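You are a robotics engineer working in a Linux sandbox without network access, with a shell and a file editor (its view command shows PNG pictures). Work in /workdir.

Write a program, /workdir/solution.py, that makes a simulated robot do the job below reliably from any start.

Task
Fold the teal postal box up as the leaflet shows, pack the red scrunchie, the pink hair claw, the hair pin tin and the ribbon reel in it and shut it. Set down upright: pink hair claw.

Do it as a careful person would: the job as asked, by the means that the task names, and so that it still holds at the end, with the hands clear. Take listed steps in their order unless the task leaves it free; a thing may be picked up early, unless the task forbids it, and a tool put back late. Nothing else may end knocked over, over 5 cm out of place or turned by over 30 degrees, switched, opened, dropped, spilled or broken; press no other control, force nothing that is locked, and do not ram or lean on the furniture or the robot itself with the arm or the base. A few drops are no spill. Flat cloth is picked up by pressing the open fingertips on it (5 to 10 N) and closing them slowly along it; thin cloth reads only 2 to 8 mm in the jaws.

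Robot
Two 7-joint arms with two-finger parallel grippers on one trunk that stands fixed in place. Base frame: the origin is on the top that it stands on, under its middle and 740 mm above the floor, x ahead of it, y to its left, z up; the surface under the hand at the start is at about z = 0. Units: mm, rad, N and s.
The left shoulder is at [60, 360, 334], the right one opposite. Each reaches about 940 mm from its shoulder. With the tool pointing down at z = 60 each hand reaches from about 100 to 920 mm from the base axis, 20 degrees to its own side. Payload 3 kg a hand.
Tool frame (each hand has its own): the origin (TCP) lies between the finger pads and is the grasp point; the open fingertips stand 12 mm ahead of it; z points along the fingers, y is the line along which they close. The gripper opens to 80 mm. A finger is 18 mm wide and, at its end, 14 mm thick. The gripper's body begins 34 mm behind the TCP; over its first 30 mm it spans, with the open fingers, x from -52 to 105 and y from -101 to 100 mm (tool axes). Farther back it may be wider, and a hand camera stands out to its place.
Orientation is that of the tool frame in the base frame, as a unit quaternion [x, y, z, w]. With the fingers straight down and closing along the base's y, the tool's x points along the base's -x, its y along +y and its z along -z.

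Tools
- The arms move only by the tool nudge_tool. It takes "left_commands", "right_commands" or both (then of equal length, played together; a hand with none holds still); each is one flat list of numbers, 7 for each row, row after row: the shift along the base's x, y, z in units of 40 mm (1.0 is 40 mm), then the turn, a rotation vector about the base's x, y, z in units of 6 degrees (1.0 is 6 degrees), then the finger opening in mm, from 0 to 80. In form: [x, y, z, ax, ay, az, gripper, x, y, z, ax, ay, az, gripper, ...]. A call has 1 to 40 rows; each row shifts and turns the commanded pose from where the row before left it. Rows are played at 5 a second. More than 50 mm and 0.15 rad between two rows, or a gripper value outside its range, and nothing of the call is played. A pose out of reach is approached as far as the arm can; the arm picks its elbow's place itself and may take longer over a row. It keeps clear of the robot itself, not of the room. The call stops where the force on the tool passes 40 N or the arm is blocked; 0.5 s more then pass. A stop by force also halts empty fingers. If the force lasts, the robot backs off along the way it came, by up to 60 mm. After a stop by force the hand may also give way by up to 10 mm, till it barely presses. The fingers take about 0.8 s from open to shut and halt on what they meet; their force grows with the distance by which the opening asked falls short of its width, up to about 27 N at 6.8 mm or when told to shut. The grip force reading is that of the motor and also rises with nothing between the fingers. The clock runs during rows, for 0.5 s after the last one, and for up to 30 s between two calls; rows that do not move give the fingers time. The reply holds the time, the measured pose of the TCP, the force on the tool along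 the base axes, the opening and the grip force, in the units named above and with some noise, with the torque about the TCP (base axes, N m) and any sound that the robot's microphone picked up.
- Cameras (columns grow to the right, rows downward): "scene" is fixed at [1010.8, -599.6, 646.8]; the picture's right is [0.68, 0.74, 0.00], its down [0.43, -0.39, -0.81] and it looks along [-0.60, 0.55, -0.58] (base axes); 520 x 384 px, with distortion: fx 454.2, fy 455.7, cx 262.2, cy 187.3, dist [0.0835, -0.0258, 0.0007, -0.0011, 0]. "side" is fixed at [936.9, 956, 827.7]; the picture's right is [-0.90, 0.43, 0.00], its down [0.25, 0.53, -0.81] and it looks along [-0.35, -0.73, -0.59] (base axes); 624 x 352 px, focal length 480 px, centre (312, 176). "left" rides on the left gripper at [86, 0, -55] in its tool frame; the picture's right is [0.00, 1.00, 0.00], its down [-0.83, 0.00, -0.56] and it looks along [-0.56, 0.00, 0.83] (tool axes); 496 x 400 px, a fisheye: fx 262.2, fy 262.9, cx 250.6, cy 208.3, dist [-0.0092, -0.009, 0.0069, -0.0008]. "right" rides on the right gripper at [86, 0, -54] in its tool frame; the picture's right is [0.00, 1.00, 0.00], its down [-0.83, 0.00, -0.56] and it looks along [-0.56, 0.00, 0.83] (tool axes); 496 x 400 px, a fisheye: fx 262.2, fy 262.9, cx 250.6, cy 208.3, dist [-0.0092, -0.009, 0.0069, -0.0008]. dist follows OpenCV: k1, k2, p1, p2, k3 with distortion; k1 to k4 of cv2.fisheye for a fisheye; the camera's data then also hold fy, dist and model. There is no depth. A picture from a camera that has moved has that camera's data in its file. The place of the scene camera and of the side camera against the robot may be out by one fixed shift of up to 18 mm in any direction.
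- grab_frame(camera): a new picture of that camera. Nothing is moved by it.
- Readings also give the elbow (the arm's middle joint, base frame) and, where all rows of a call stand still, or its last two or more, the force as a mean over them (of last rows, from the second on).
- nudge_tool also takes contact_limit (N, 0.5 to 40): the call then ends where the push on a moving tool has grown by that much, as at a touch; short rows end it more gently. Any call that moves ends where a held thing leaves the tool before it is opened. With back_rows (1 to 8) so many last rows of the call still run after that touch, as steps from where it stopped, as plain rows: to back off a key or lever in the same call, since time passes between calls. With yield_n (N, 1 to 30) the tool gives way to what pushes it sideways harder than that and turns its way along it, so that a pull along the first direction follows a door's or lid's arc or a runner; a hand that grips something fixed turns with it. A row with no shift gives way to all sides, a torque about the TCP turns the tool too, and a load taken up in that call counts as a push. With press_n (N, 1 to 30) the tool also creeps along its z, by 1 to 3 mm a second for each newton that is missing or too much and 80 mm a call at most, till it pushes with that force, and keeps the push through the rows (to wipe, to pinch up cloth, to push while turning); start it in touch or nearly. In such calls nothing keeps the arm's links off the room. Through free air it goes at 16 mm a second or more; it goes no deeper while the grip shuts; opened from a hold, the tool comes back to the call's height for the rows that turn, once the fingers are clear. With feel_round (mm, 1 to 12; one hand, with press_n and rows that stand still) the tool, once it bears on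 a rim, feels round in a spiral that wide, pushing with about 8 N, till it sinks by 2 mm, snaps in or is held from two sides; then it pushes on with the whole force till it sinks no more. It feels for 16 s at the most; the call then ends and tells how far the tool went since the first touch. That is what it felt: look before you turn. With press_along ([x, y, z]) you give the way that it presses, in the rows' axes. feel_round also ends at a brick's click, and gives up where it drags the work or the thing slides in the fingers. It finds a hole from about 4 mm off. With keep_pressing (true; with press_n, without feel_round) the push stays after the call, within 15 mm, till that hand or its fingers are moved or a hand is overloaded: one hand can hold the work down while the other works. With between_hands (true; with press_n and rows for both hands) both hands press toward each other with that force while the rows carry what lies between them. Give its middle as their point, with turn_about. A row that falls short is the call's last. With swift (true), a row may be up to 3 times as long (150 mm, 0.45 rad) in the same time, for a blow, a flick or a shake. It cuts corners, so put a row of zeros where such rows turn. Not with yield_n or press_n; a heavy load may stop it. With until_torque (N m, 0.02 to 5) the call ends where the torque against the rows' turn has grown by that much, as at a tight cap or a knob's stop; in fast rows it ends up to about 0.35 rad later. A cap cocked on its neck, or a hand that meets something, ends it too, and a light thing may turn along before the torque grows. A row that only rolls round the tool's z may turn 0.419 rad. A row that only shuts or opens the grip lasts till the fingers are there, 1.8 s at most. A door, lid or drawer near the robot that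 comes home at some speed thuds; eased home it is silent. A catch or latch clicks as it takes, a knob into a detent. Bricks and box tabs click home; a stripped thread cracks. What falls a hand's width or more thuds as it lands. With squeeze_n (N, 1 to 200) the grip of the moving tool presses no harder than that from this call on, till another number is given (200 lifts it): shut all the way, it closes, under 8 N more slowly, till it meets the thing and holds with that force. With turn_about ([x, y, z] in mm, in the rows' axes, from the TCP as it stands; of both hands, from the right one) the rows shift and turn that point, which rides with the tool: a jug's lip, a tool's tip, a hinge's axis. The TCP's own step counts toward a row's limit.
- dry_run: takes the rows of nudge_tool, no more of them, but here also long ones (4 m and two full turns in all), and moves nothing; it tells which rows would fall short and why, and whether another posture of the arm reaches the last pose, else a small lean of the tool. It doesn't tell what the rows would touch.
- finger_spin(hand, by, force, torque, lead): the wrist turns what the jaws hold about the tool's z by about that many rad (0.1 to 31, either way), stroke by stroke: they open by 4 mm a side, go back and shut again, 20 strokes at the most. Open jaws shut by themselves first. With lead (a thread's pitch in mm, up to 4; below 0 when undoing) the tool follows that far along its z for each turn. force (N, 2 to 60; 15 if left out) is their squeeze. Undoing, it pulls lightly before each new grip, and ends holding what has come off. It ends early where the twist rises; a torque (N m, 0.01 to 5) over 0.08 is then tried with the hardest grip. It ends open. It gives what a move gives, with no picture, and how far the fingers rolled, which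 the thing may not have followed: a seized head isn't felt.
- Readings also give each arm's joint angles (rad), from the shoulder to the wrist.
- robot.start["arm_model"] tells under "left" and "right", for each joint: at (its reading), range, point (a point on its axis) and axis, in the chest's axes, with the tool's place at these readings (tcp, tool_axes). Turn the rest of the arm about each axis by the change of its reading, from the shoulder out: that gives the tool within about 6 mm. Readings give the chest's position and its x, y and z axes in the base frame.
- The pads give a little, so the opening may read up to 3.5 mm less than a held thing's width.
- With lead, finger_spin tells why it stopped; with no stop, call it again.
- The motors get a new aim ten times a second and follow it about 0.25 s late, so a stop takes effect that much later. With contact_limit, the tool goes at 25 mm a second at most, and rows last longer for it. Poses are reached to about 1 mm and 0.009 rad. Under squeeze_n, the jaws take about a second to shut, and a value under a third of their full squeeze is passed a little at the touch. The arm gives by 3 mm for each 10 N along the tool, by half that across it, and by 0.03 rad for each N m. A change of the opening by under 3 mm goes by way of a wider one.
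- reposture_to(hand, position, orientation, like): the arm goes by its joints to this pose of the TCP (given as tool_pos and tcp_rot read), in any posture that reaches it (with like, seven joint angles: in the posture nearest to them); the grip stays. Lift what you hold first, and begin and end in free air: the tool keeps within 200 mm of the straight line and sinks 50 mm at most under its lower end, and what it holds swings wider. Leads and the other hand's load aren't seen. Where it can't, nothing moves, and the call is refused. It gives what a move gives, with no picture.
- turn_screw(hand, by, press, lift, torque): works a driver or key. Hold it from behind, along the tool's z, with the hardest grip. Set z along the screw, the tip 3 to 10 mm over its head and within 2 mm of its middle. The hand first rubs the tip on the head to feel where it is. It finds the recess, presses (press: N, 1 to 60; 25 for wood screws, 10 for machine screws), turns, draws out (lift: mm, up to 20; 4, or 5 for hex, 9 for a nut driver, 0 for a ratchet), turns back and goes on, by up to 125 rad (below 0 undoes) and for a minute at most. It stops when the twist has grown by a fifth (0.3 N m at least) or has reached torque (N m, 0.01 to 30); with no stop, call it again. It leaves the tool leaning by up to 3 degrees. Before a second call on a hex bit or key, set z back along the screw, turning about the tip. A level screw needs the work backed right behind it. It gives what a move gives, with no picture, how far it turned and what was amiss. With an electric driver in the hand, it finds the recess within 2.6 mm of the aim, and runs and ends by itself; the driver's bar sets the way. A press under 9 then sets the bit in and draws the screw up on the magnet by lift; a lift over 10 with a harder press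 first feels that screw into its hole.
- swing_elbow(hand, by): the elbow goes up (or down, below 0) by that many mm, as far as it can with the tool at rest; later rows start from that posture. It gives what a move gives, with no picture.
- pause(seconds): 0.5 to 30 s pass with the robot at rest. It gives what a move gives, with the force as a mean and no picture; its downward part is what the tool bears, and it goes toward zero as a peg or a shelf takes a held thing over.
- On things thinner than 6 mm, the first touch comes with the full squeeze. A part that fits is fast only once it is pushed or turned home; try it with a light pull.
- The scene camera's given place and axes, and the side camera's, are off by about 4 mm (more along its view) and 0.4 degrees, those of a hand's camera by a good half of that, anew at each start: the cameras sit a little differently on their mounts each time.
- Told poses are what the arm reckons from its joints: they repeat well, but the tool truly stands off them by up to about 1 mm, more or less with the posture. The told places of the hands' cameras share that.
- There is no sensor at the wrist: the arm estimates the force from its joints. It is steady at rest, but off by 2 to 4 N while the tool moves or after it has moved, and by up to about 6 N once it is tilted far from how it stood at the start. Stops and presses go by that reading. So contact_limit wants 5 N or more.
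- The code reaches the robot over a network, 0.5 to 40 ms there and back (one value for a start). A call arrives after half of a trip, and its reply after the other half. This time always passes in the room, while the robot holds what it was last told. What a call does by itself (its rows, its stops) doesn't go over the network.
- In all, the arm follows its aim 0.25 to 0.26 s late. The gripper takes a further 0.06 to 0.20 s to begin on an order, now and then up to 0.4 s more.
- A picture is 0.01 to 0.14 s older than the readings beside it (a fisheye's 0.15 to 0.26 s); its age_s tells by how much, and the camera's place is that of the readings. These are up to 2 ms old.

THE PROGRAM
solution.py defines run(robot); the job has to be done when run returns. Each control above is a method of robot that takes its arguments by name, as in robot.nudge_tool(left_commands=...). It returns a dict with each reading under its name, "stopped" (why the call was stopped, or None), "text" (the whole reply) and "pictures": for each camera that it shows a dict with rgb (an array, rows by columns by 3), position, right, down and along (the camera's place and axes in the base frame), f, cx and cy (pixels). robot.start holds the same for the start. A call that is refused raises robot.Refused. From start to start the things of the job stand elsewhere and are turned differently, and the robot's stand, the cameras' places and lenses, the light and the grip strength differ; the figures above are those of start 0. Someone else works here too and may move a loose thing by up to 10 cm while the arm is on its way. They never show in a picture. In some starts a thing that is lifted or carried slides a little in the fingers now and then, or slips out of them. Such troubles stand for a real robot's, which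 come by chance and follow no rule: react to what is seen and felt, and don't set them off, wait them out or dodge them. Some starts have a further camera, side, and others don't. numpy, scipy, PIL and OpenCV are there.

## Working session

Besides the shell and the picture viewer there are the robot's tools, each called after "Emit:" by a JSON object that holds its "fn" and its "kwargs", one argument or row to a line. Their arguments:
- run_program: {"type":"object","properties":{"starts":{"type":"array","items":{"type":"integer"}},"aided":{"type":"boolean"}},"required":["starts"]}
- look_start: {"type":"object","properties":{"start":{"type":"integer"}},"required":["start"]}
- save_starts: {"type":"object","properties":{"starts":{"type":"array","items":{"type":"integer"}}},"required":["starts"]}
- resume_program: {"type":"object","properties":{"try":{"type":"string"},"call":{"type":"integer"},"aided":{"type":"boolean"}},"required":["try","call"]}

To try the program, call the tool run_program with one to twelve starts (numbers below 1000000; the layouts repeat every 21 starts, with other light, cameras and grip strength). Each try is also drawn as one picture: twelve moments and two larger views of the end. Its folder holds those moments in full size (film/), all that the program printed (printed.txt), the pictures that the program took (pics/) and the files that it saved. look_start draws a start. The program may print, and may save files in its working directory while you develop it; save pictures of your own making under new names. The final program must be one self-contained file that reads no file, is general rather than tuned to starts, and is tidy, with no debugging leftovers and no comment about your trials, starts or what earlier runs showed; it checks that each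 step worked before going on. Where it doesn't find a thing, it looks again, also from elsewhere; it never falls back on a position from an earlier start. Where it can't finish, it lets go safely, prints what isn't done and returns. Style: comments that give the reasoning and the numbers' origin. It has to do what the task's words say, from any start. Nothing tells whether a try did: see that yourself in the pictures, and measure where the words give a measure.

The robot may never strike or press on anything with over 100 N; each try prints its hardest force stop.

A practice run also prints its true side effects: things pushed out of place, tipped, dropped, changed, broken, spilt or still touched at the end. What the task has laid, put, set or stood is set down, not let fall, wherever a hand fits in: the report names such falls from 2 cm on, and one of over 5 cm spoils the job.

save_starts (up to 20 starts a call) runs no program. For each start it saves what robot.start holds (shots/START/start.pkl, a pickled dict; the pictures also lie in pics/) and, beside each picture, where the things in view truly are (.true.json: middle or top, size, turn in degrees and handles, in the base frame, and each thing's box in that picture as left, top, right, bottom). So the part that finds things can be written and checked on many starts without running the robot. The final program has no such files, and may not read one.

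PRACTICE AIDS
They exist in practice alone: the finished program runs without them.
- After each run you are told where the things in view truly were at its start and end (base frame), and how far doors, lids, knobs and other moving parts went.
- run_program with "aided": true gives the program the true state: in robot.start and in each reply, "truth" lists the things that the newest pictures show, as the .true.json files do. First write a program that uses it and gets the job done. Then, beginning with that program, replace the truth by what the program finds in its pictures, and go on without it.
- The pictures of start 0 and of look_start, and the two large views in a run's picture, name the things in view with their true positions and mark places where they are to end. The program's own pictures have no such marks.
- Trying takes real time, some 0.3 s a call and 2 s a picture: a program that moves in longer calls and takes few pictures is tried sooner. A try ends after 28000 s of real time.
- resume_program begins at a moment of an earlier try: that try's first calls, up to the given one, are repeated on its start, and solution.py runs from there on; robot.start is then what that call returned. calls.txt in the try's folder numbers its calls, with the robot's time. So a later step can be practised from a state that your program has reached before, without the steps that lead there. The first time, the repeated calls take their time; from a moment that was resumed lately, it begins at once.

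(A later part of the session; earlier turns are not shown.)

```bash
cd /workdir && cat src/20_vision.py src/30_goods.py
```

```text
def sample(image, pixels):
    """The image at these (column, row) points, 0 outside it."""
    return ndimage.map_coordinates(image, [pixels[..., 1], pixels[..., 0]], order=1)


class View:
    """A picture of a hand's fisheye camera.

    mount is the camera's error on its bracket: a shift (mm) and a turn (degrees) in its own axes. All views of a
    hand share the one array, so calibrating it corrects the earlier ones too.
    """

    def __init__(self, picture, mount):
        self.picture, self.mount = picture, mount
        self.rgb = cv2.GaussianBlur(picture["rgb"].astype(np.float32), (0, 0), 0.7)
        self.focal = np.array([picture["f"], picture["fy"]])
        self.centre = np.array([picture["cx"], picture["cy"]])
        self.angle = np.linspace(0, 1.4, 500)
        self.radius = self.angle * np.polyval([*picture["dist"][::-1], 1], self.angle ** 2)
        red, green, blue = np.moveaxis(self.rgb, 2, 0)
        # Colours are taken as shares of the brightness, which frees them of exposure and shadows; the 20 damps
        # the grain in dark parts. The board is then near 0.45, grey things near 0 and the table near -0.2.
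        self.brightness = self.rgb.max(2) + 20
        self.teal = (green - red) / self.brightness
        self.board = (self.teal > 0.17) & (np.abs(blue - green) < 0.6 * (green - red))
        self.wood = ((red - blue) / self.brightness > 0.17) & (3 * (green - blue) > red - blue) & (red >= green)

    def camera(self):
        axes = np.column_stack([self.picture[key] for key in ("right", "down", "along")])
        return (self.picture["position"] + axes @ self.mount[:3],
                axes @ Rotation.from_rotvec(self.mount[3:], degrees=True).as_matrix())

    def project(self, points):
        position, axes = self.camera()
        local = (points - position) @ axes
        off_axis = np.linalg.norm(local[..., :2], axis=-1, keepdims=True) + 1e-9
        radius = np.interp(np.arctan2(off_axis, local[..., 2:]), self.angle, self.radius)
        return self.centre + self.focal * local[..., :2] * radius / off_axis

    def on_level(self, pixels, z):
        """Where the rays of these pixels meet the level z."""
        position, axes = self.camera()
        flat = (np.asarray(pixels, float) - self.centre) / self.focal
        radius = np.linalg.norm(flat, axis=-1, keepdims=True) + 1e-9
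        angle = np.interp(radius, self.radius, self.angle)
        rays = np.concatenate([flat / radius * np.sin(angle), np.cos(angle)], -1) @ axes.T
        return position + rays * (z - position[2]) / np.minimum(rays[..., 2:], -1e-3)

    def silhouette(self, outlines):
        mask = np.zeros(self.board.shape, np.uint8)
        for outline in outlines:
            cv2.fillPoly(mask, [np.round(self.project(outline) * 16).astype(np.int32)], 1, shift=4)
        return mask.astype(np.float32)

    def evidence(self):
        """1 where the board shows, -1 where the table does, 0 where something may hide either."""
        return self.board.astype(np.float32) - self.wood


CELL = 5.0
GRID = np.stack(np.meshgrid(np.arange(-400, 1300, CELL), np.arange(-1100, 1100, CELL), [0.0], indexing="ij"),
                -1)[:, :, 0]


def cells(points):
    """Points of the table as (column, row) in maps that are laid out like GRID."""
    return ((np.asarray(points)[..., :2] - GRID[0, 0, :2]) / CELL)[..., ::-1]


def search_box(views, angles, headings, guess=None):
    """The pose, to a cell, in which the box covers the most board and the least table."""
    seen = np.clip(sum(sample(view.evidence(), view.project(GRID)) for view in views), -1, 1)
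    half, best = int(400 / CELL), (-np.inf, None)
    for heading in headings:
        frame = Frame(guess.origin if guess else (0, 0), heading)
        stencil = np.zeros((2 * half + 1,) * 2, np.float32)
        for outline, _ in folded(angles):
            # What stands up hides the table beyond it, as seen from the camera.
            cast = views[0].on_level(views[0].project(frame.place(outline)), 0) if guess else frame.place(outline)
            cv2.fillPoly(stencil, [np.round(cells(cast) - cells(frame.origin) + half).astype(np.int32)], 1)
        _, score, _, (column, row) = cv2.minMaxLoc(cv2.matchTemplate(seen, stencil, cv2.TM_CCORR))
        if score > best[0]:
            best = (score, BoxFrame(GRID[row + half, column + half], heading))
    return best[1]


def search_angle(view, box, angles, name, choices):
    """The crease angle that fits the picture best. Folded over its own board, a panel no longer changes the
    silhouette, so near ties go to the angle that was expected."""
    evidence = view.evidence()

    def score(angle):
        mask = view.silhouette([box.place(outline) for outline, _ in folded({**angles, name: angle})])
        return (mask * evidence).sum() - abs(angle - angles[name])

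    return float(max(choices, key=score))


def match_edges(view, box, angles, reach):
    """Pairs points of the box's silhouette with the board's edge in the picture, within reach pixels across it.

    Returns their indices, the face of the board (1 or -1) that the camera sees there, the outward normals,
    the edge's pixels, and how many of the points were not hidden by a hand.
    """
    shapes = folded(angles)
    rings = [view.project(box.place(outline)) for outline, _ in shapes]
    mask = view.silhouette([box.place(outline) for outline, _ in shapes])
    pixels = np.vstack(rings)
    normals = np.vstack([np.roll(ring, -1, 0) - np.roll(ring, 1, 0) for ring in rings])[:, ::-1] * (1, -1)
    normals /= np.linalg.norm(normals, axis=1, keepdims=True) + 1e-9
    inward = sample(mask, pixels - 2 * normals) - sample(mask, pixels + 2 * normals)
    normals *= np.sign(inward)[:, None]
    # The slits between panels are too narrow to give a clean edge.
    clear = sample(mask, pixels + 4 * normals) + sample(mask, pixels + 7 * normals) == 0
    inside = ((pixels > 8) & (pixels < np.array(mask.shape[::-1]) - 8)).all(1)
    index = np.flatnonzero((np.abs(inward) > 0.8) & clear & inside)
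    to_face = np.vstack([view.project(box.place(outline + normal * BOARD / 2)) for outline, normal in shapes]) - pixels
    eye = box.local(view.camera()[0])
    faces = np.sign(np.concatenate([(eye - outline) @ normal for outline, normal in shapes]))[index, None]
    pixels, normals = pixels[index] + faces * to_face[index], normals[index]

    steps = np.arange(-reach - 3, reach + 3.1, 0.5)
    lines = pixels[:, None] + steps[:, None] * normals[:, None]
    board = sample(view.board.astype(np.float32), lines)
    colour = sample(view.teal * view.brightness, lines)
    drop = colour[:, :-2] - colour[:, 2:]
    before, top, after = drop[:, 3:-5], drop[:, 4:-4], drop[:, 5:-3]
    # An edge is a steepest drop in colour with board 2.5 pixels before it and none as far after it.
    edge = (top > np.maximum(before, 2)) & (top >= after) & (board[:, :-10] > 0.5) & (board[:, 10:] < 0.5)
    offsets = np.where(edge, steps[5:-5] + 0.25 * (after - before) / np.maximum(2 * top - before - after, 1e-6), 1e3)
    offset, found = offsets[np.arange(len(index)), np.abs(offsets).argmin(1)], edge.any(1)
    shown = found | (sample(np.abs(view.evidence()), pixels[:, None] + [[-7], [-4]] * normals[:, None]).min(1) > 0.5)
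    return index[found], faces[found], normals[found], (pixels + offset[:, None] * normals)[found], shown.sum()


def fit_box(views, box, angles, mounts=(), loose=()):
    """Fits the pose, the bent creases and, if given, the cameras' mounts to the board's edges.

    Creases given as just 0 or 90 are flat or locked and stay so; of the loose ones little is known. Returns the
    pose, the angles and, for each view, the share of the silhouette that lies on an edge.
    """
    names = [name for name in angles if angles[name] not in (0, 90) or name in loose]
    expected = np.r_[box.origin[:2], box.heading, [angles[name] for name in names], np.zeros(6 * len(mounts))]
    # The mounts are good to about 2.5 mm and 0.25 degrees by the robot's data.
    doubt = np.r_[10, 10, 10, [40 if name in loose else 5 for name in names], [2.5, 2.5, 4, 0.25, 0.25, 0.25] * len(mounts)]

    def unpack(values):
        for mount, part in zip(mounts, values[3 + len(names):].reshape(-1, 6)):
            mount[:] = part
        return BoxFrame(values[:2], values[2]), {**angles, **dict(zip(names, values[3:]))}

    def misses(values):
        frame, bent = unpack(values)
        shapes = folded(bent)
        middle = np.vstack([outline for outline, _ in shapes])
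        across = np.vstack([np.tile(normal * BOARD / 2, (len(outline), 1)) for outline, normal in shapes])
        return [((view.project(frame.place(middle[index] + faces * across[index])) - edge) * normals).sum(1)
                for view, (index, faces, normals, edge, _) in zip(views, matches)]

    values = expected.copy()
    for reach in (24, 16, 10, 6, 4, 3, 2, 2):
        matches = [match_edges(view, *unpack(values), reach) for view in views]
        miss = np.concatenate(misses(values))
        slopes = np.column_stack([np.concatenate(misses(values + 0.01 * e)) - miss for e in np.eye(len(values))]) / 0.01
        change = np.zeros(len(values))
        for _ in range(6):
            # Neighbouring points err together, so each counts for little; far misses are other edges.
            weight = 0.3 / (1 + ((miss + slopes @ change) / (0.3 * reach)) ** 2) ** 2
            change = -np.linalg.solve(slopes.T * weight @ slopes + np.diag(doubt ** -2),
                                      slopes.T * weight @ miss + (values - expected) / doubt ** 2)
        values += change
    shares = [(np.abs(miss) < 1.5).sum() / max(match[-1], 60) for miss, match in zip(misses(values), matches)]
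    return (*unpack(values), shares)


# The leaflet's stand: 420 mm wide and 193 deep; its face rises at 60 degrees from the front foot (v = -96.5) to the
# top edge. Its ten drawings are the landmarks, given across the face and up its slope.
LEAFLET_HALF = np.array([210.0, 96.5])
LEAFLET_TOP = np.array([0.0, 56.5, 265.0])
DRAWINGS = np.array([(across, -96.5 + up * cos(60), up * sin(60)) for across, up in (
    (-157, 220), (-51, 230), (52, 232), (151, 239), (-155, 138), (-53, 140), (57, 140), (152, 145),
    (-102, 52), (102, 52))])


def find_leaflet(views):
    """The leaflet's frame, from the teal spots that lie as its drawings do, or None."""
    spots, seen_in = [], []
    for number, view in enumerate(views):
        # The pale drawings differ little from the paper, whose tint follows the light: try three thresholds.
        for threshold in (0.03, 0.08, 0.14):
            mask = cv2.morphologyEx((view.teal > threshold).astype(np.uint8), cv2.MORPH_OPEN, np.ones((3, 3)))
            _, _, stats, middles = cv2.connectedComponentsWithStats(mask)
            for middle in middles[(stats[:, 4] > 60) & (stats[:, 4] < 6000)]:
                spots.append([complex(*view.on_level(middle, z)[:2]) for z in DRAWINGS[:, 2]])
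                seen_in.append(number)
    if not spots:
        return None
    spots, seen_in = np.array(spots), np.array(seen_in)
    marks = DRAWINGS[:, 0] + 1j * DRAWINGS[:, 1]
    best = (0, None)
    for heading in range(0, 360, 3):
        # Each pairing of a spot with a drawing votes for a centre; a drawing has one vote in each view.
        votes = spots - marks * np.exp(1j * np.radians(heading))
        near = np.abs(votes - votes[:, 4:].reshape(-1, 1, 1)) < 13
        count = sum(near[:, seen_in == number].any(1).sum(1) for number in set(seen_in))
        if count.max() > best[0]:
            best = (count.max(), near[count.argmax()])
    if best[1].any(0).sum() < 6:
        return None
    seen, known = spots[best[1]], marks[np.nonzero(best[1])[1]]
    heading = np.angle(np.vdot(known - known.mean(), seen - seen.mean()))
    centre = seen.mean() - known.mean() * np.exp(1j * heading)
    return Frame((centre.real, centre.imag), np.degrees(heading))


SCRUNCHIE, CLAW, TIN, REEL = "red scrunchie", "pink hair claw", "hair pin tin", "ribbon reel"
# For each good: the height over the table of the part that is looked for (its middle, or the top of tin and reel),
# and its width between the fingers.
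GOODS = {REEL: (25, 46), TIN: (23, 46), SCRUNCHIE: (15, 60), CLAW: (20, 24)}
FINE = 1.5


def ring(inner, outer):
    """A stencil of the points between two radii, in cells of FINE mm."""
    steps = FINE * np.arange(-int(outer / FINE), int(outer / FINE) + 1)
    radius = np.hypot(steps, steps[:, None])
    return ((radius >= inner) & (radius <= outer)).astype(np.uint8)


def mean_over(image, stencil):
    return cv2.filter2D(image.astype(np.float32), -1, stencil / stencil.sum())


def likeness(name, rgb):
    """For a picture redrawn as from straight above: how well the good fits each point (about 1 where it lies),
    and which points may belong to it."""
    red, green, blue = colour = np.log(rgb + 10)
    if name == REEL:
        # A white flange, 46 mm across, round a dark 13 mm hole.
        white = rgb.min(0) + 10
        return 1.6 * (1 - cv2.dilate(rgb.max(0) + 10, ring(0, 3)) / cv2.erode(white, ring(11, 18))), None
    if name == TIN:
        # A dull olive label, 40 mm across; nearly all round it, what lies beyond is brighter or more teal.
        def around(radius):
            return np.array([np.roll(colour, np.round(radius / FINE * level(angle)[:2]).astype(int), (1, 2))
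                             for angle in range(0, 360, 20)])

        olive = (2 * green > red + blue + 0.05) & (np.abs(red - green + 0.03) < 0.2)
        rise = around(25) - around(17)
        contrast = np.maximum(rise.max(1), 0.6 * (rise[:, 1] - rise[:, 0]))
        return 3 * np.sort(contrast, 0)[3] * mean_over(olive, ring(0, 18)), None
    scarlet = (red - green > 0.8) & (blue > green)
    if name == SCRUNCHIE:
        return 1.3 * (mean_over(scarlet, ring(0, 30)) - mean_over(scarlet, ring(36, 44))), scarlet
    # The scrunchie's gloss and its blurred rim are pink too.
    gloss = cv2.dilate((mean_over(scarlet, ring(0, 12)) > 0.45).astype(np.uint8), ring(0, 8))
    pink = (red - green > 0.25) & (blue - green > 0.07) & (red > blue) & (gloss == 0)
    return 2 * (mean_over(pink, ring(0, 24)) - mean_over(pink, ring(36, 44))), pink


def find_good(view, name, near, within):
    """The good's frame, if it shows within that distance of a point. The claw's heading is that of its hinge."""
    steps = np.arange(-within - 45, within + 45, FINE)
    ground = np.stack(np.meshgrid(near[0] + steps, near[1] + steps, [GOODS[name][0]]), -1)[:, :, 0]
    pixels = view.project(ground)
    score, mask = likeness(name, np.array([sample(view.rgb[..., i], pixels) for i in range(3)]))
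    score[np.hypot(steps, steps[:, None]) > within] = 0
    if score.max() < 0.5:
        return None
    apart = np.linalg.norm(ground - ground.reshape(-1, 3)[score.argmax()], axis=-1)
    if mask is None:
        return Frame(ground[(apart < 8) & (score > 0.7 * score.max())].mean(0), 0)
    shape = cv2.moments(cv2.convexHull(ground[mask & (apart < 42)][:, :2].astype(np.float32)))
    return Frame((shape["m10"] / shape["m00"], shape["m01"] / shape["m00"]),
                 bearing((shape["mu20"] - shape["mu02"], 2 * shape["mu11"])) / 2)


def find_goods(views):
    """Rough places of all goods, or None. Red things lie on the floor too, so the scrunchie counts only with two
    of the others near it; one that is not seen will be looked for from there."""
    best = {}
    for view in views:
        scrunchie = find_good(view, SCRUNCHIE, view.camera()[0], 520)
        if scrunchie:
            seen = {name: find_good(view, name, scrunchie.origin, 200) for name in GOODS}
            best = max(best, {name: frame for name, frame in seen.items() if frame}, key=len)
    return {name: best.get(name, best[SCRUNCHIE]) for name in GOODS} if len(best) > 2 else None
```

```bash
cd /workdir && cat src/40_bench.py src/60_pack.py src/80_run.py
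```

```text
GOOD_FIT = 0.5  # the share of the silhouette that must lie on edges
ATTEMPTS = 8
NEAREST_WORK = 400  # nearer to the robot, the two arms are in each other's way
OVER_LID = 245


def patch(u_from, u_to, v_from, v_to):
    """Points 10 mm apart that cover a rectangle."""
    return np.mgrid[u_from:u_to + 1:10, v_from:v_to + 1:10, 0:1].reshape(3, -1).T


class Bench:
    """Knows where the box and the leaflet are, keeps that up to date, and moves them about the table."""

    def __init__(self, robot):
        self.robot = robot
        self.arms = Arms(robot)
        self.mounts = {hand: np.zeros(6) for hand in HANDS}
        self.box = self.leaflet = self.goods = self.taken = None
        self.angles = {}

    def view(self, hand):
        return View(self.robot.grab_frame(camera=hand)["pictures"][hand], self.mounts[hand])

    def look_round(self, shift=0):
        """Four pictures of the whole table, from well above the leaflet."""
        views = []
        for x, y, z, spin in ((330, 200, 540, 0), (520, 260, 520, -90)):
            self.arms.hover({hand: Pose.for_camera((x + shift, sign * (y + shift), z), sign * spin, 34)
                             for hand, sign in zip(HANDS, (1, -1))}, height=320)
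            views += [self.view(hand) for hand in HANDS]
        return views

    def survey(self):
        """Finds the blank and the leaflet, and maps what else stands on the table."""
        for shift in (0, 70, -40):
            views = self.look_round(shift)
            box, _, shares = fit_box(views, search_box(views, {}, range(0, 360, 4)), {}, list(self.mounts.values()))
            self.leaflet, self.goods = find_leaflet(views), self.goods or find_goods(views)
            found = {"the flat box": max(shares) > GOOD_FIT, "the leaflet": self.leaflet, "the goods": self.goods}
            if all(found.values()):
                break
        else:
            raise Unfinished("not found: " + ", ".join(what for what in found if not found[what]))
        self.box = box
        free = (sum(sample(view.wood.astype(np.float32), view.project(GRID)) for view in views) > 0.5).astype(np.uint8)
        for outline, _ in folded({}):
            cv2.fillPoly(free, [np.round(cells(box.place(outline))).astype(np.int32)], 1)
        # Gaps under 35 mm are glare on the wood's grain or the rim of the blank.
        self.taken = 1.0 - cv2.morphologyEx(free, cv2.MORPH_CLOSE, np.ones((7, 7)))

    def covered(self, frame, points):
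        """How many of these points, given in the frame, are not on free table."""
        return sample(self.taken, cells(frame.place(points))).sum()

    def spin_of(self, hand):
        """The hand's spin in box axes."""
        return (self.arms.aim[hand].spin - bearing(self.box.u)) * self.box.mirror

    def headroom(self):
        """How high the fingertips must pass over the box."""
        return OVER_LID if "back" in self.angles else 85

    def parked(self, hand):
        """A pose at the hand's own end of the blank, out of the other's way and view."""
        box, end = self.box, FRONT if hand == self.box.front_hand else BACK
        u, out = {0: (20, 320), end: (220, 320), -end: (-20, 390)}[box.skew]
        pose = box.pose((u, 50 + out * end, 130), self.spin_of(hand), opening=self.arms.aim[hand].opening)
        return kept_off(ARM_FEET[hand], pose) if box.origin[0] > NEAREST_WORK - 50 else self.aside(hand)

    def aside(self, hand):
        """A pose high on the hand's own side, which leaves the middle of the table to the other."""
        return Pose((430, 4 / 3 * ARM_FEET[hand][1], 400), self.arms.aim[hand].spin, opening=MAX_OPENING)

    def view_box(self, hand, spin, v=40, height=250):
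        """A picture from above the box; a lean of 12 degrees brings the edge behind the camera into it."""
        other = HANDS[hand == "left"]
        eye = self.box.pose((0, v, height), spin, 12 * level(spin)[:2], MAX_OPENING)
        with suppress(OutOfReach):  # a picture from a little short of the place will do
            self.arms.hover({hand: eye, other: self.parked(other)}, self.headroom())
        for each in HANDS:
            self.arms.raise_elbow(each)
        return self.view(hand)

    def measure(self, view, names, *guesses, up_to=120):
        """Fits the box from these first guesses, with a search for the named creases, and keeps the best good fit."""
        fits = []
        for box in guesses:
            angles = dict(self.angles)
            if names:
                box = fit_box([view], box, angles, loose=names)[0]
            for name in names:
                angles[name] = search_angle(view, box, angles, name, range(0, up_to + 1, 4))
            fits.append(fit_box([view], box, angles))
        box, angles, (share,) = max(fits, key=lambda fit: fit[2])
        if share > GOOD_FIT:
            self.box, self.angles = box, angles
        return share > GOOD_FIT

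    def look(self, hand, *names, v=40):
        """Measures the box from above, wherever it is by now; if need be from higher up and with the other hand."""
        if self.box.origin[0] < NEAREST_WORK - 50 and not self.angles:
            return self.survey()
        for eye, height in ((hand, 250), (hand, 400), (HANDS[hand == "left"], 330)):
            view = self.view_box(eye, self.spin_of(eye), v, height)
            headings = self.box.heading + np.arange(-40, 41, 4)
            if self.measure(view, names, self.box, search_box([view], self.angles, headings, self.box)):
                return view if eye == hand else self.view_box(hand, self.spin_of(hand), v)
        raise Unfinished("the box was lost from sight")

    def glance(self, hand, *names, within=12):
        """Measures the box from where the hand is, and breaks the step off if it has been moved."""
        before, up_to = self.box, int(sum(self.angles[name] for name in names)) + 40
        if not self.measure(self.view(hand), names, before, up_to=up_to) or not self.box.near(before, within, 20):
            raise Halted("the box is not where it was")

    def calibrate(self):
        """A camera's error turns with the hand while the blank lies still, so three spins of each tell it."""
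        box = self.box
        views = [self.view_box(hand, spin) for hand, spins in ((box.lid_hand, (0, -180, -90)),
                                                               (box.front_hand, (0, 90, 180))) for spin in spins]
        self.box, _, shares = fit_box(views, box, {}, list(self.mounts.values()))
        return min(shares) > GOOD_FIT

    def let_go(self):
        """Loosens whatever the fingers pinch, lifts both hands, one that holds the board last, and parts them."""
        arms = self.arms
        order = sorted(HANDS, key=lambda hand: arms.holding.pop(hand, 0))
        for hand in order:
            loose = arms.measured(hand).but(opening=min(max(arms.width(hand), 0) + 14, MAX_OPENING))
            with suppress(Halted, self.robot.Refused):
                arms.move(hand, loose.but(UP * 2), loose.but(UP * 6), loose.above(100), step=15, free=True)
        if self.box and np.linalg.norm(arms.aim["left"].tcp - arms.aim["right"].tcp) < 300:
            with suppress(Halted, self.robot.Refused):
                arms.hover({hand: kept_off(ARM_FEET[hand], arms.aim[hand].but(self.box.v * 110 * end))
                            for hand, end in ((self.box.front_hand, FRONT), (self.box.lid_hand, BACK))})

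    def insist(self, what, step, *arguments):
        """Runs a step until it reports that it worked; after a stop the hands let go and the box is found anew."""
        broken_off = False
        for _ in range(ATTEMPTS):
            try:
                if broken_off:
                    self.look(self.box.front_hand)
                broken_off = False
                if step(*arguments):
                    return
            except Halted as reason:
                print(f"{what}: {reason}")
                broken_off = True
                self.let_go()
        raise Unfinished(f"{what} did not work")

    def drag(self, goal, spots, z=BOARD):
        """Slides the box by pressing on it; spots gives each hand's point and spin in box axes.

        One corner of the shut fingers, trailing the wrist, takes the board along with about 5 % of slip, where a
        flat fingertip judders.
        """
        arms, box = self.arms, self.box
        extra = 1.05 if len(spots) == 1 else 1.2  # two hands lose some of the way to the arms' give
        frames = box.toward(goal, np.linspace(0, extra, 5))
        paths = {}
        for hand, (u, v, spin) in spots.items():
            way = bearing(box.local(goal.place((u, v, 0))) - (u, v, 0))
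            start = box.pose((u, v, z), spin, 20 * level(way - wrap(way - spin - 45, 90))[:2], lead=-UP)
            paths[hand] = [start.but(frame.place((u, v, 0)) - box.place((u, v, 0))) for frame in frames]
        arms.hover({hand: path[0] for hand, path in paths.items()}, height=z + 80)
        arms.play({hand: [path[0].tips_at(z + 12), path[0].tips_at(z + 2.5)] for hand, path in paths.items()})
        for hand in paths:
            arms.press(hand, 10, settle=6)
        arms.play({hand: [pose.but(z=arms.aim[hand].tcp[2]) for pose in path] for hand, path in paths.items()},
                  step=12, settle=1, press_n=10, press_along=[0, 0, -1])

    def work_place(self):
        """Where to fold, and where to put the leaflet meanwhile if it stands there (else None).

        The hands need 240 mm between the leaflet's foot and the middle of the bottom, and free table from 245 mm
        before that middle to 400 mm after it.
        """
        needed = patch(-170, 90, -245, 405)
        heading = self.box.heading + wrap(self.leaflet.heading + 90 - self.box.heading, 180)
        places = [BoxFrame(self.leaflet.place((along, -LEAFLET_HALF[1] - 240, 0)), heading)
                  for along in range(-200, 201, 5)]
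        place = min(places, key=lambda p: 10 * self.covered(p, needed) + abs(p.place((0, 85, 0))[1]))
        if place.origin[0] > NEAREST_WORK:
            return place, None
        # The leaflet faces the robot from the wall, whose window sill overhangs the table's last 40 mm.
        side, wall = self.box.mirror, max(x for x in range(500, 830, 5) if self.covered(
            Frame((x, 0), 0), patch(0, 0, -400, 400)) < 40)
        stands = [Frame((wall - 285, -y * side), 90 + 90 * side) for y in range(330, 531, 10)]
        stand = min(stands, key=lambda s: 10 * self.covered(s, patch(-220, 220, -20, 130)) - abs(s.origin[1]))
        return BoxFrame((wall - 300, side * max(50, 480 - abs(stand.origin[1]))), 90 - 90 * side), stand

    def lid_place(self, place):
        """Rolling the front wall frees some table. Drawn into it, the box has its lid in reach of both hands;
        where the robot stands askew, that takes all the room there is."""
        places = {way: BoxFrame(place.place((0, -way, 0)), place.heading) for way in range(80, 161 if place.skew else 81, 5)}
        return places[min(places, key=lambda way: 10 * self.covered(places[way], patch(-100, 60, -105, -85)) - way)]

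    def bring_blank(self, goal):
        """Drags the blank to the work place; from close by the robot, one hand pulls it out by its far side."""
        for _ in range(5):
            box = self.box
            if box.near(goal, 8, 2):
                return True
            if not box.near(goal, 200, 180):
                self.arms.hover({box.lid_hand: self.aside(box.lid_hand)})
                self.drag(BoxFrame(goal.place((-35, 0, 0)), box.heading), {box.front_hand: (120, 0, 180)})
                self.survey()
            else:
                self.drag(goal, {box.front_hand: (0, -50, 90), box.lid_hand: (-20, 260, -90)})
                self.box = goal
                self.look(box.front_hand)
        return False

    def carry_leaflet(self, goal):
        """Pinches the leaflet by its top edge and carries it just above the table."""
        arms, hand = self.arms, self.box.front_hand
        sign = 1 if hand == "left" else -1

        def grip(frame, up, opening, lift=0):
            # The hand leans with the card, so that the pads lie flat on it.
            slope = frame.way((0, cos(60), sin(60)))
            return Pose(frame.place(LEAFLET_TOP) + up * slope + lift * UP,
                        wrap(frame.heading + 45 * sign, 180) - 45 * sign, 30 * frame.v, opening)

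        for _ in range(ATTEMPTS):
            start = self.leaflet
            other = HANDS[hand == "left"]
            arms.hover({other: self.aside(other), hand: grip(start, 20, 60)}, height=285)
            try:
                arms.move(hand, grip(start, 20, 60), grip(start, -15, 60), grip(start, -15, 0), step=15, settle=2)
                frames = start.toward(goal, np.linspace(0, 1, 30))
                arms.move(hand, grip(start, -15, 0, 10), step=4, carrying=True)
                arms.move(hand, *[grip(frame, -15, 0, 10) for frame in frames], carrying=True)
                arms.move(hand, grip(goal, -15, 0), step=3, settle=1)
            except Halted as reason:
                print(f"carrying the leaflet: {reason}")
            loose = arms.aim[hand].but(opening=60)
            arms.move(hand, loose, loose.but(-35 * loose.axes[:, 2]), step=15, free=True)
            self.leaflet = find_leaflet(self.look_round()) or find_leaflet(self.look_round(70))
            if not self.leaflet:
                break
            if self.leaflet.near(goal, 20, 6):
                return True
        raise Unfinished("the leaflet could not be put in its place")


# With the tips this high they pass over the tray's 12 mm rim, and the palm stays clear of the walls of the box.
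GRIP_HEIGHT = 12.5
CARRY_HEIGHT = 72
CORNERS = {REEL: (-1, 1), TIN: (1, 1), SCRUNCHIE: (1, -1), CLAW: (-1, -1)}


class Packer(Folder):
    """Takes the goods from the tray to the box."""

    def choose_packer(self):
        """An arm works best about 400 mm from its foot; under 300 its elbow swings out behind the table."""
        middle = np.mean([good.origin for good in self.goods.values()], 0)
        self.packer = min(HANDS, key=lambda hand: abs(np.linalg.norm(middle - ARM_FEET[hand]) - 400))
        self.vacated = []

    def eye_on(self, point, spin, height):
        """A pose whose camera is nearly over the point, as far as the arms' feet and the pole leave room for it."""
        pose = Pose(point + 35 * level(spin) + UP * height, spin, opening=MAX_OPENING)
        for hand in 3 * HANDS:
            pose = kept_off(POLE, kept_off(ARM_FEET[hand], pose, 320 if hand == self.packer else 260), 210)
        return pose

    def locate(self, name, spin, height):
        """Looks for a good where it was last, then from higher up and from other sides."""
        last = self.goods[name].origin
        easy = easy_spin(self.packer, last)
        for spin, height, within in ((spin, height, 150), (easy, 260, 250), (easy + 90, 330, 350), (easy - 90, 330, 350)):
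            eye = self.eye_on(last, spin, height)
            if not self.arms.reaches(self.packer, eye):
                continue
            self.arms.hover({self.packer: eye}, height=height - TIP_AHEAD)
            if height > 100:
                self.arms.raise_elbow(self.packer)
            good = find_good(self.view(self.packer), name, last, within)
            if good:
                self.goods[name] = good
                return np.linalg.norm(good.origin - last)
        raise Unfinished(f"the {name} was not found")

    def choose_grip(self, name):
        """The grip that is in reach and keeps the fingers farthest from the other goods. Close to the robot
        the hand has to lean away from it, which it does about the line along which it closes."""
        good, opening = self.goods[name], min(GOODS[name][1] + 18, 72)
        easy = easy_spin(self.packer, good.origin)
        away = self.box.origin - good.origin
        others = np.array([frame.origin for frame in self.goods.values() if frame is not good] + self.vacated)

        def merit(spin):
            fingers = good.origin + np.outer((-1, 1), level(spin + 90)) * (opening + FINGER_THICK) / 2
            return min(np.linalg.norm(fingers - others[:, None], axis=2).min(), 65) - abs(spin - easy) / 10

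        spins = good.heading + np.arange(-360, 361, 180) if name == CLAW else easy + np.arange(-90, 91, 15)
        for lean in (0, 20, 28):
            for spin in sorted(spins[np.abs(spins - easy) < 150], key=merit, reverse=True):
                pose = Pose(good.origin, spin, np.copysign(lean, away @ level(spin)) * level(spin), opening)
                if self.arms.reaches(self.packer, pose.tips_at(GRIP_HEIGHT)):
                    return pose.tips_at(GRIP_HEIGHT)
        raise Unfinished(f"the {name} is out of reach")

    def carry(self, name, grip, goal, height):
        """Grips a good, carries it with the tips at this height and sets it down. Returns whether it arrived."""
        arms, hand = self.arms, self.packer
        arms.move(hand, grip.above(45), grip.above(45), free=True)
        arms.move(hand, grip, step=12, settle=1)
        try:
            grip, goal = grip.but(opening=0), goal.but(opening=0)
            arms.move(hand, grip, settle=3)
            arms.move(hand, grip.but(UP * 8), grip.above(height), goal.above(height), goal.above(height), goal.but(UP * 14),
                      step=25, carrying=True)
            if arms.width(hand) < (1 if name == SCRUNCHIE else 10):  # the scrunchie squashes to 2 mm
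                return False
            try:
                arms.move(hand, goal, step=3, restarts=0, contact_limit=7)
            except Halted:
                pass  # It has slid in the fingers and stands sooner.
            loose = arms.aim[hand].but(opening=max(arms.width(hand), GOODS[name][1]) + 9)
            arms.move(hand, loose, loose, loose.but(UP * 15), loose.above(CARRY_HEIGHT), free=True)
            return True
        finally:
            self.goods[name] = Frame(arms.aim[hand].tcp, arms.aim[hand].spin)

    def inside(self, name):
        """Whether a good lies clear of the strip along the walls into which the wings and the flap come down."""
        return np.abs(self.box.local(self.goods[name].origin)).max() < 78 - max(GOODS[name][1], 46) / 2

    def pack(self, name):
        hand, box = self.packer, self.box
        for _ in range(8):
            try:
                self.locate(name, easy_spin(hand, self.goods[name].origin), 150)
                if self.locate(name, self.choose_grip(name).spin, 100) > 10:
                    continue
                grip, start = self.choose_grip(name), self.goods[name].origin
                if grip.lean.any():
                    # A leaning hand does not fit into the box: the good first goes where it can be taken upright.
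                    free = self.vacated[0] if self.vacated else start + 80 * unit([*grip.lean, 0])
                    self.carry(name, grip, grip.but(free - start), 48)
                    continue
                u, v = CORNERS[name]
                # With the hand across the corner, the fingers open between the neighbours and the walls.
                goal = box.pose((36 * u, 36 * v, GRIP_HEIGHT - 1.5), 45 * u * v)
                easy = easy_spin(hand, goal.tcp)
                if self.carry(name, grip, Pose(goal.tcp, easy + wrap(goal.spin - easy, 180)), CARRY_HEIGHT):
                    self.vacated.append(start)
                    self.locate(name, self.arms.aim[hand].spin, 100)
                    if self.inside(name):
                        return True
            except Halted as reason:
                print(f"packing the {name}: {reason}")
                self.let_go()
        raise Unfinished(f"the {name} could not be packed")

    def all_packed(self):
        """Packs what is not in the box yet, and counts the goods in one picture."""
        view = self.look(self.packer, "back")
        seen = {name: find_good(view, name, self.box.origin, 100) for name in GOODS}
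        self.goods.update({name: good for name, good in seen.items() if good})
        missing = [name for name in GOODS if not (seen[name] and self.inside(name))]
        other = HANDS[self.packer == "left"]
        for name in missing:
            self.arms.hover({other: self.aside(other)})
            self.pack(name)
        return not missing

    def clear_place(self, home):
        """Slides the shut box to the nearest free table that the leaflet does not cross on its way home."""
        box, outline = self.box, patch(-105, 105, -105, 105)
        way = self.leaflet.toward(home, np.linspace(0, 1, 12))

        def in_the_way(frame, margin):
            points = frame.place(outline)
            return any((np.abs(leaflet.local(points)[:, :2]) < LEAFLET_HALF + margin).all(1).any() for leaflet in way)

        if not in_the_way(box, 5):
            return True
        spots = [BoxFrame(point, box.heading) for point in patch(100, box.origin[0], -520, 520)[::2]]
        goal = min((spot for spot in spots if not in_the_way(spot, 35)),
                   key=lambda spot: 20 * self.covered(spot, 1.25 * outline) + np.linalg.norm(spot.origin - box.origin))
        hand = min(HANDS, key=lambda hand: abs(np.linalg.norm(goal.origin - ARM_FEET[hand]) - 520))
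        self.view_box(hand, self.spin_of(hand))
        self.drag(goal, {hand: (0, 0, 90 if hand == box.front_hand else -90)}, z=WALL + BOARD)
        self.box = goal
        self.look(hand, v=0)
        return False


def plan(job):
    """The steps in their order, each as (what it does, method, arguments)."""
    job.survey()
    job.choose_packer()
    home, (place, stand) = job.leaflet, job.work_place()
    drawn_up = ("moving the lid into reach", job.tow, job.lid_place(place))
    steps = [
        ("moving the flat box into reach", job.bring_blank, place),
        ("measuring the flat box", job.calibrate),
        ("raising the far side", job.raise_side, FAR),
        ("raising the near side", job.raise_side, NEAR),
        ("folding the front ears", job.fold_ears, FRONT),
        ("folding the back ears", job.fold_ears, BACK),
        ("rolling the front wall", job.roll_front),
        drawn_up,
        ("folding the near wing", job.fold_wing, NEAR),
        drawn_up,
        ("folding the far wing", job.fold_wing, FAR),
        ("folding the flap", job.fold_flap),
        ("raising the back wall", job.raise_back),
        ("packing the goods", job.all_packed),
        ("shutting the lid", job.shut),
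    ]
    if place.skew:
        square = BoxFrame(place.place((6 - 26 * place.skew, -80, 0)), place.heading - 33 * place.skew * place.mirror)
        steps.insert(-2, ("turning the box square to the robot", job.tow, square))
    if stand:
        steps = [("standing the leaflet aside", job.carry_leaflet, stand), *steps,
                 ("moving the box from the leaflet's place", job.clear_place, home),
                 ("putting the leaflet back", job.carry_leaflet, home)]
    return steps


def run(robot):
    job, steps = Packer(robot), [("finding the things, folding, packing and shutting the box",)]
    try:
        steps = plan(job)
        while steps:
            job.insist(*steps[0])
            steps.pop(0)
        print("The box is folded, packed and shut.")
    except (Unfinished, Halted, robot.Refused) as reason:
        job.let_go()
        print(f"Stopped: {reason}. Not done: {'; '.join(step[0] for step in steps)}.")
```

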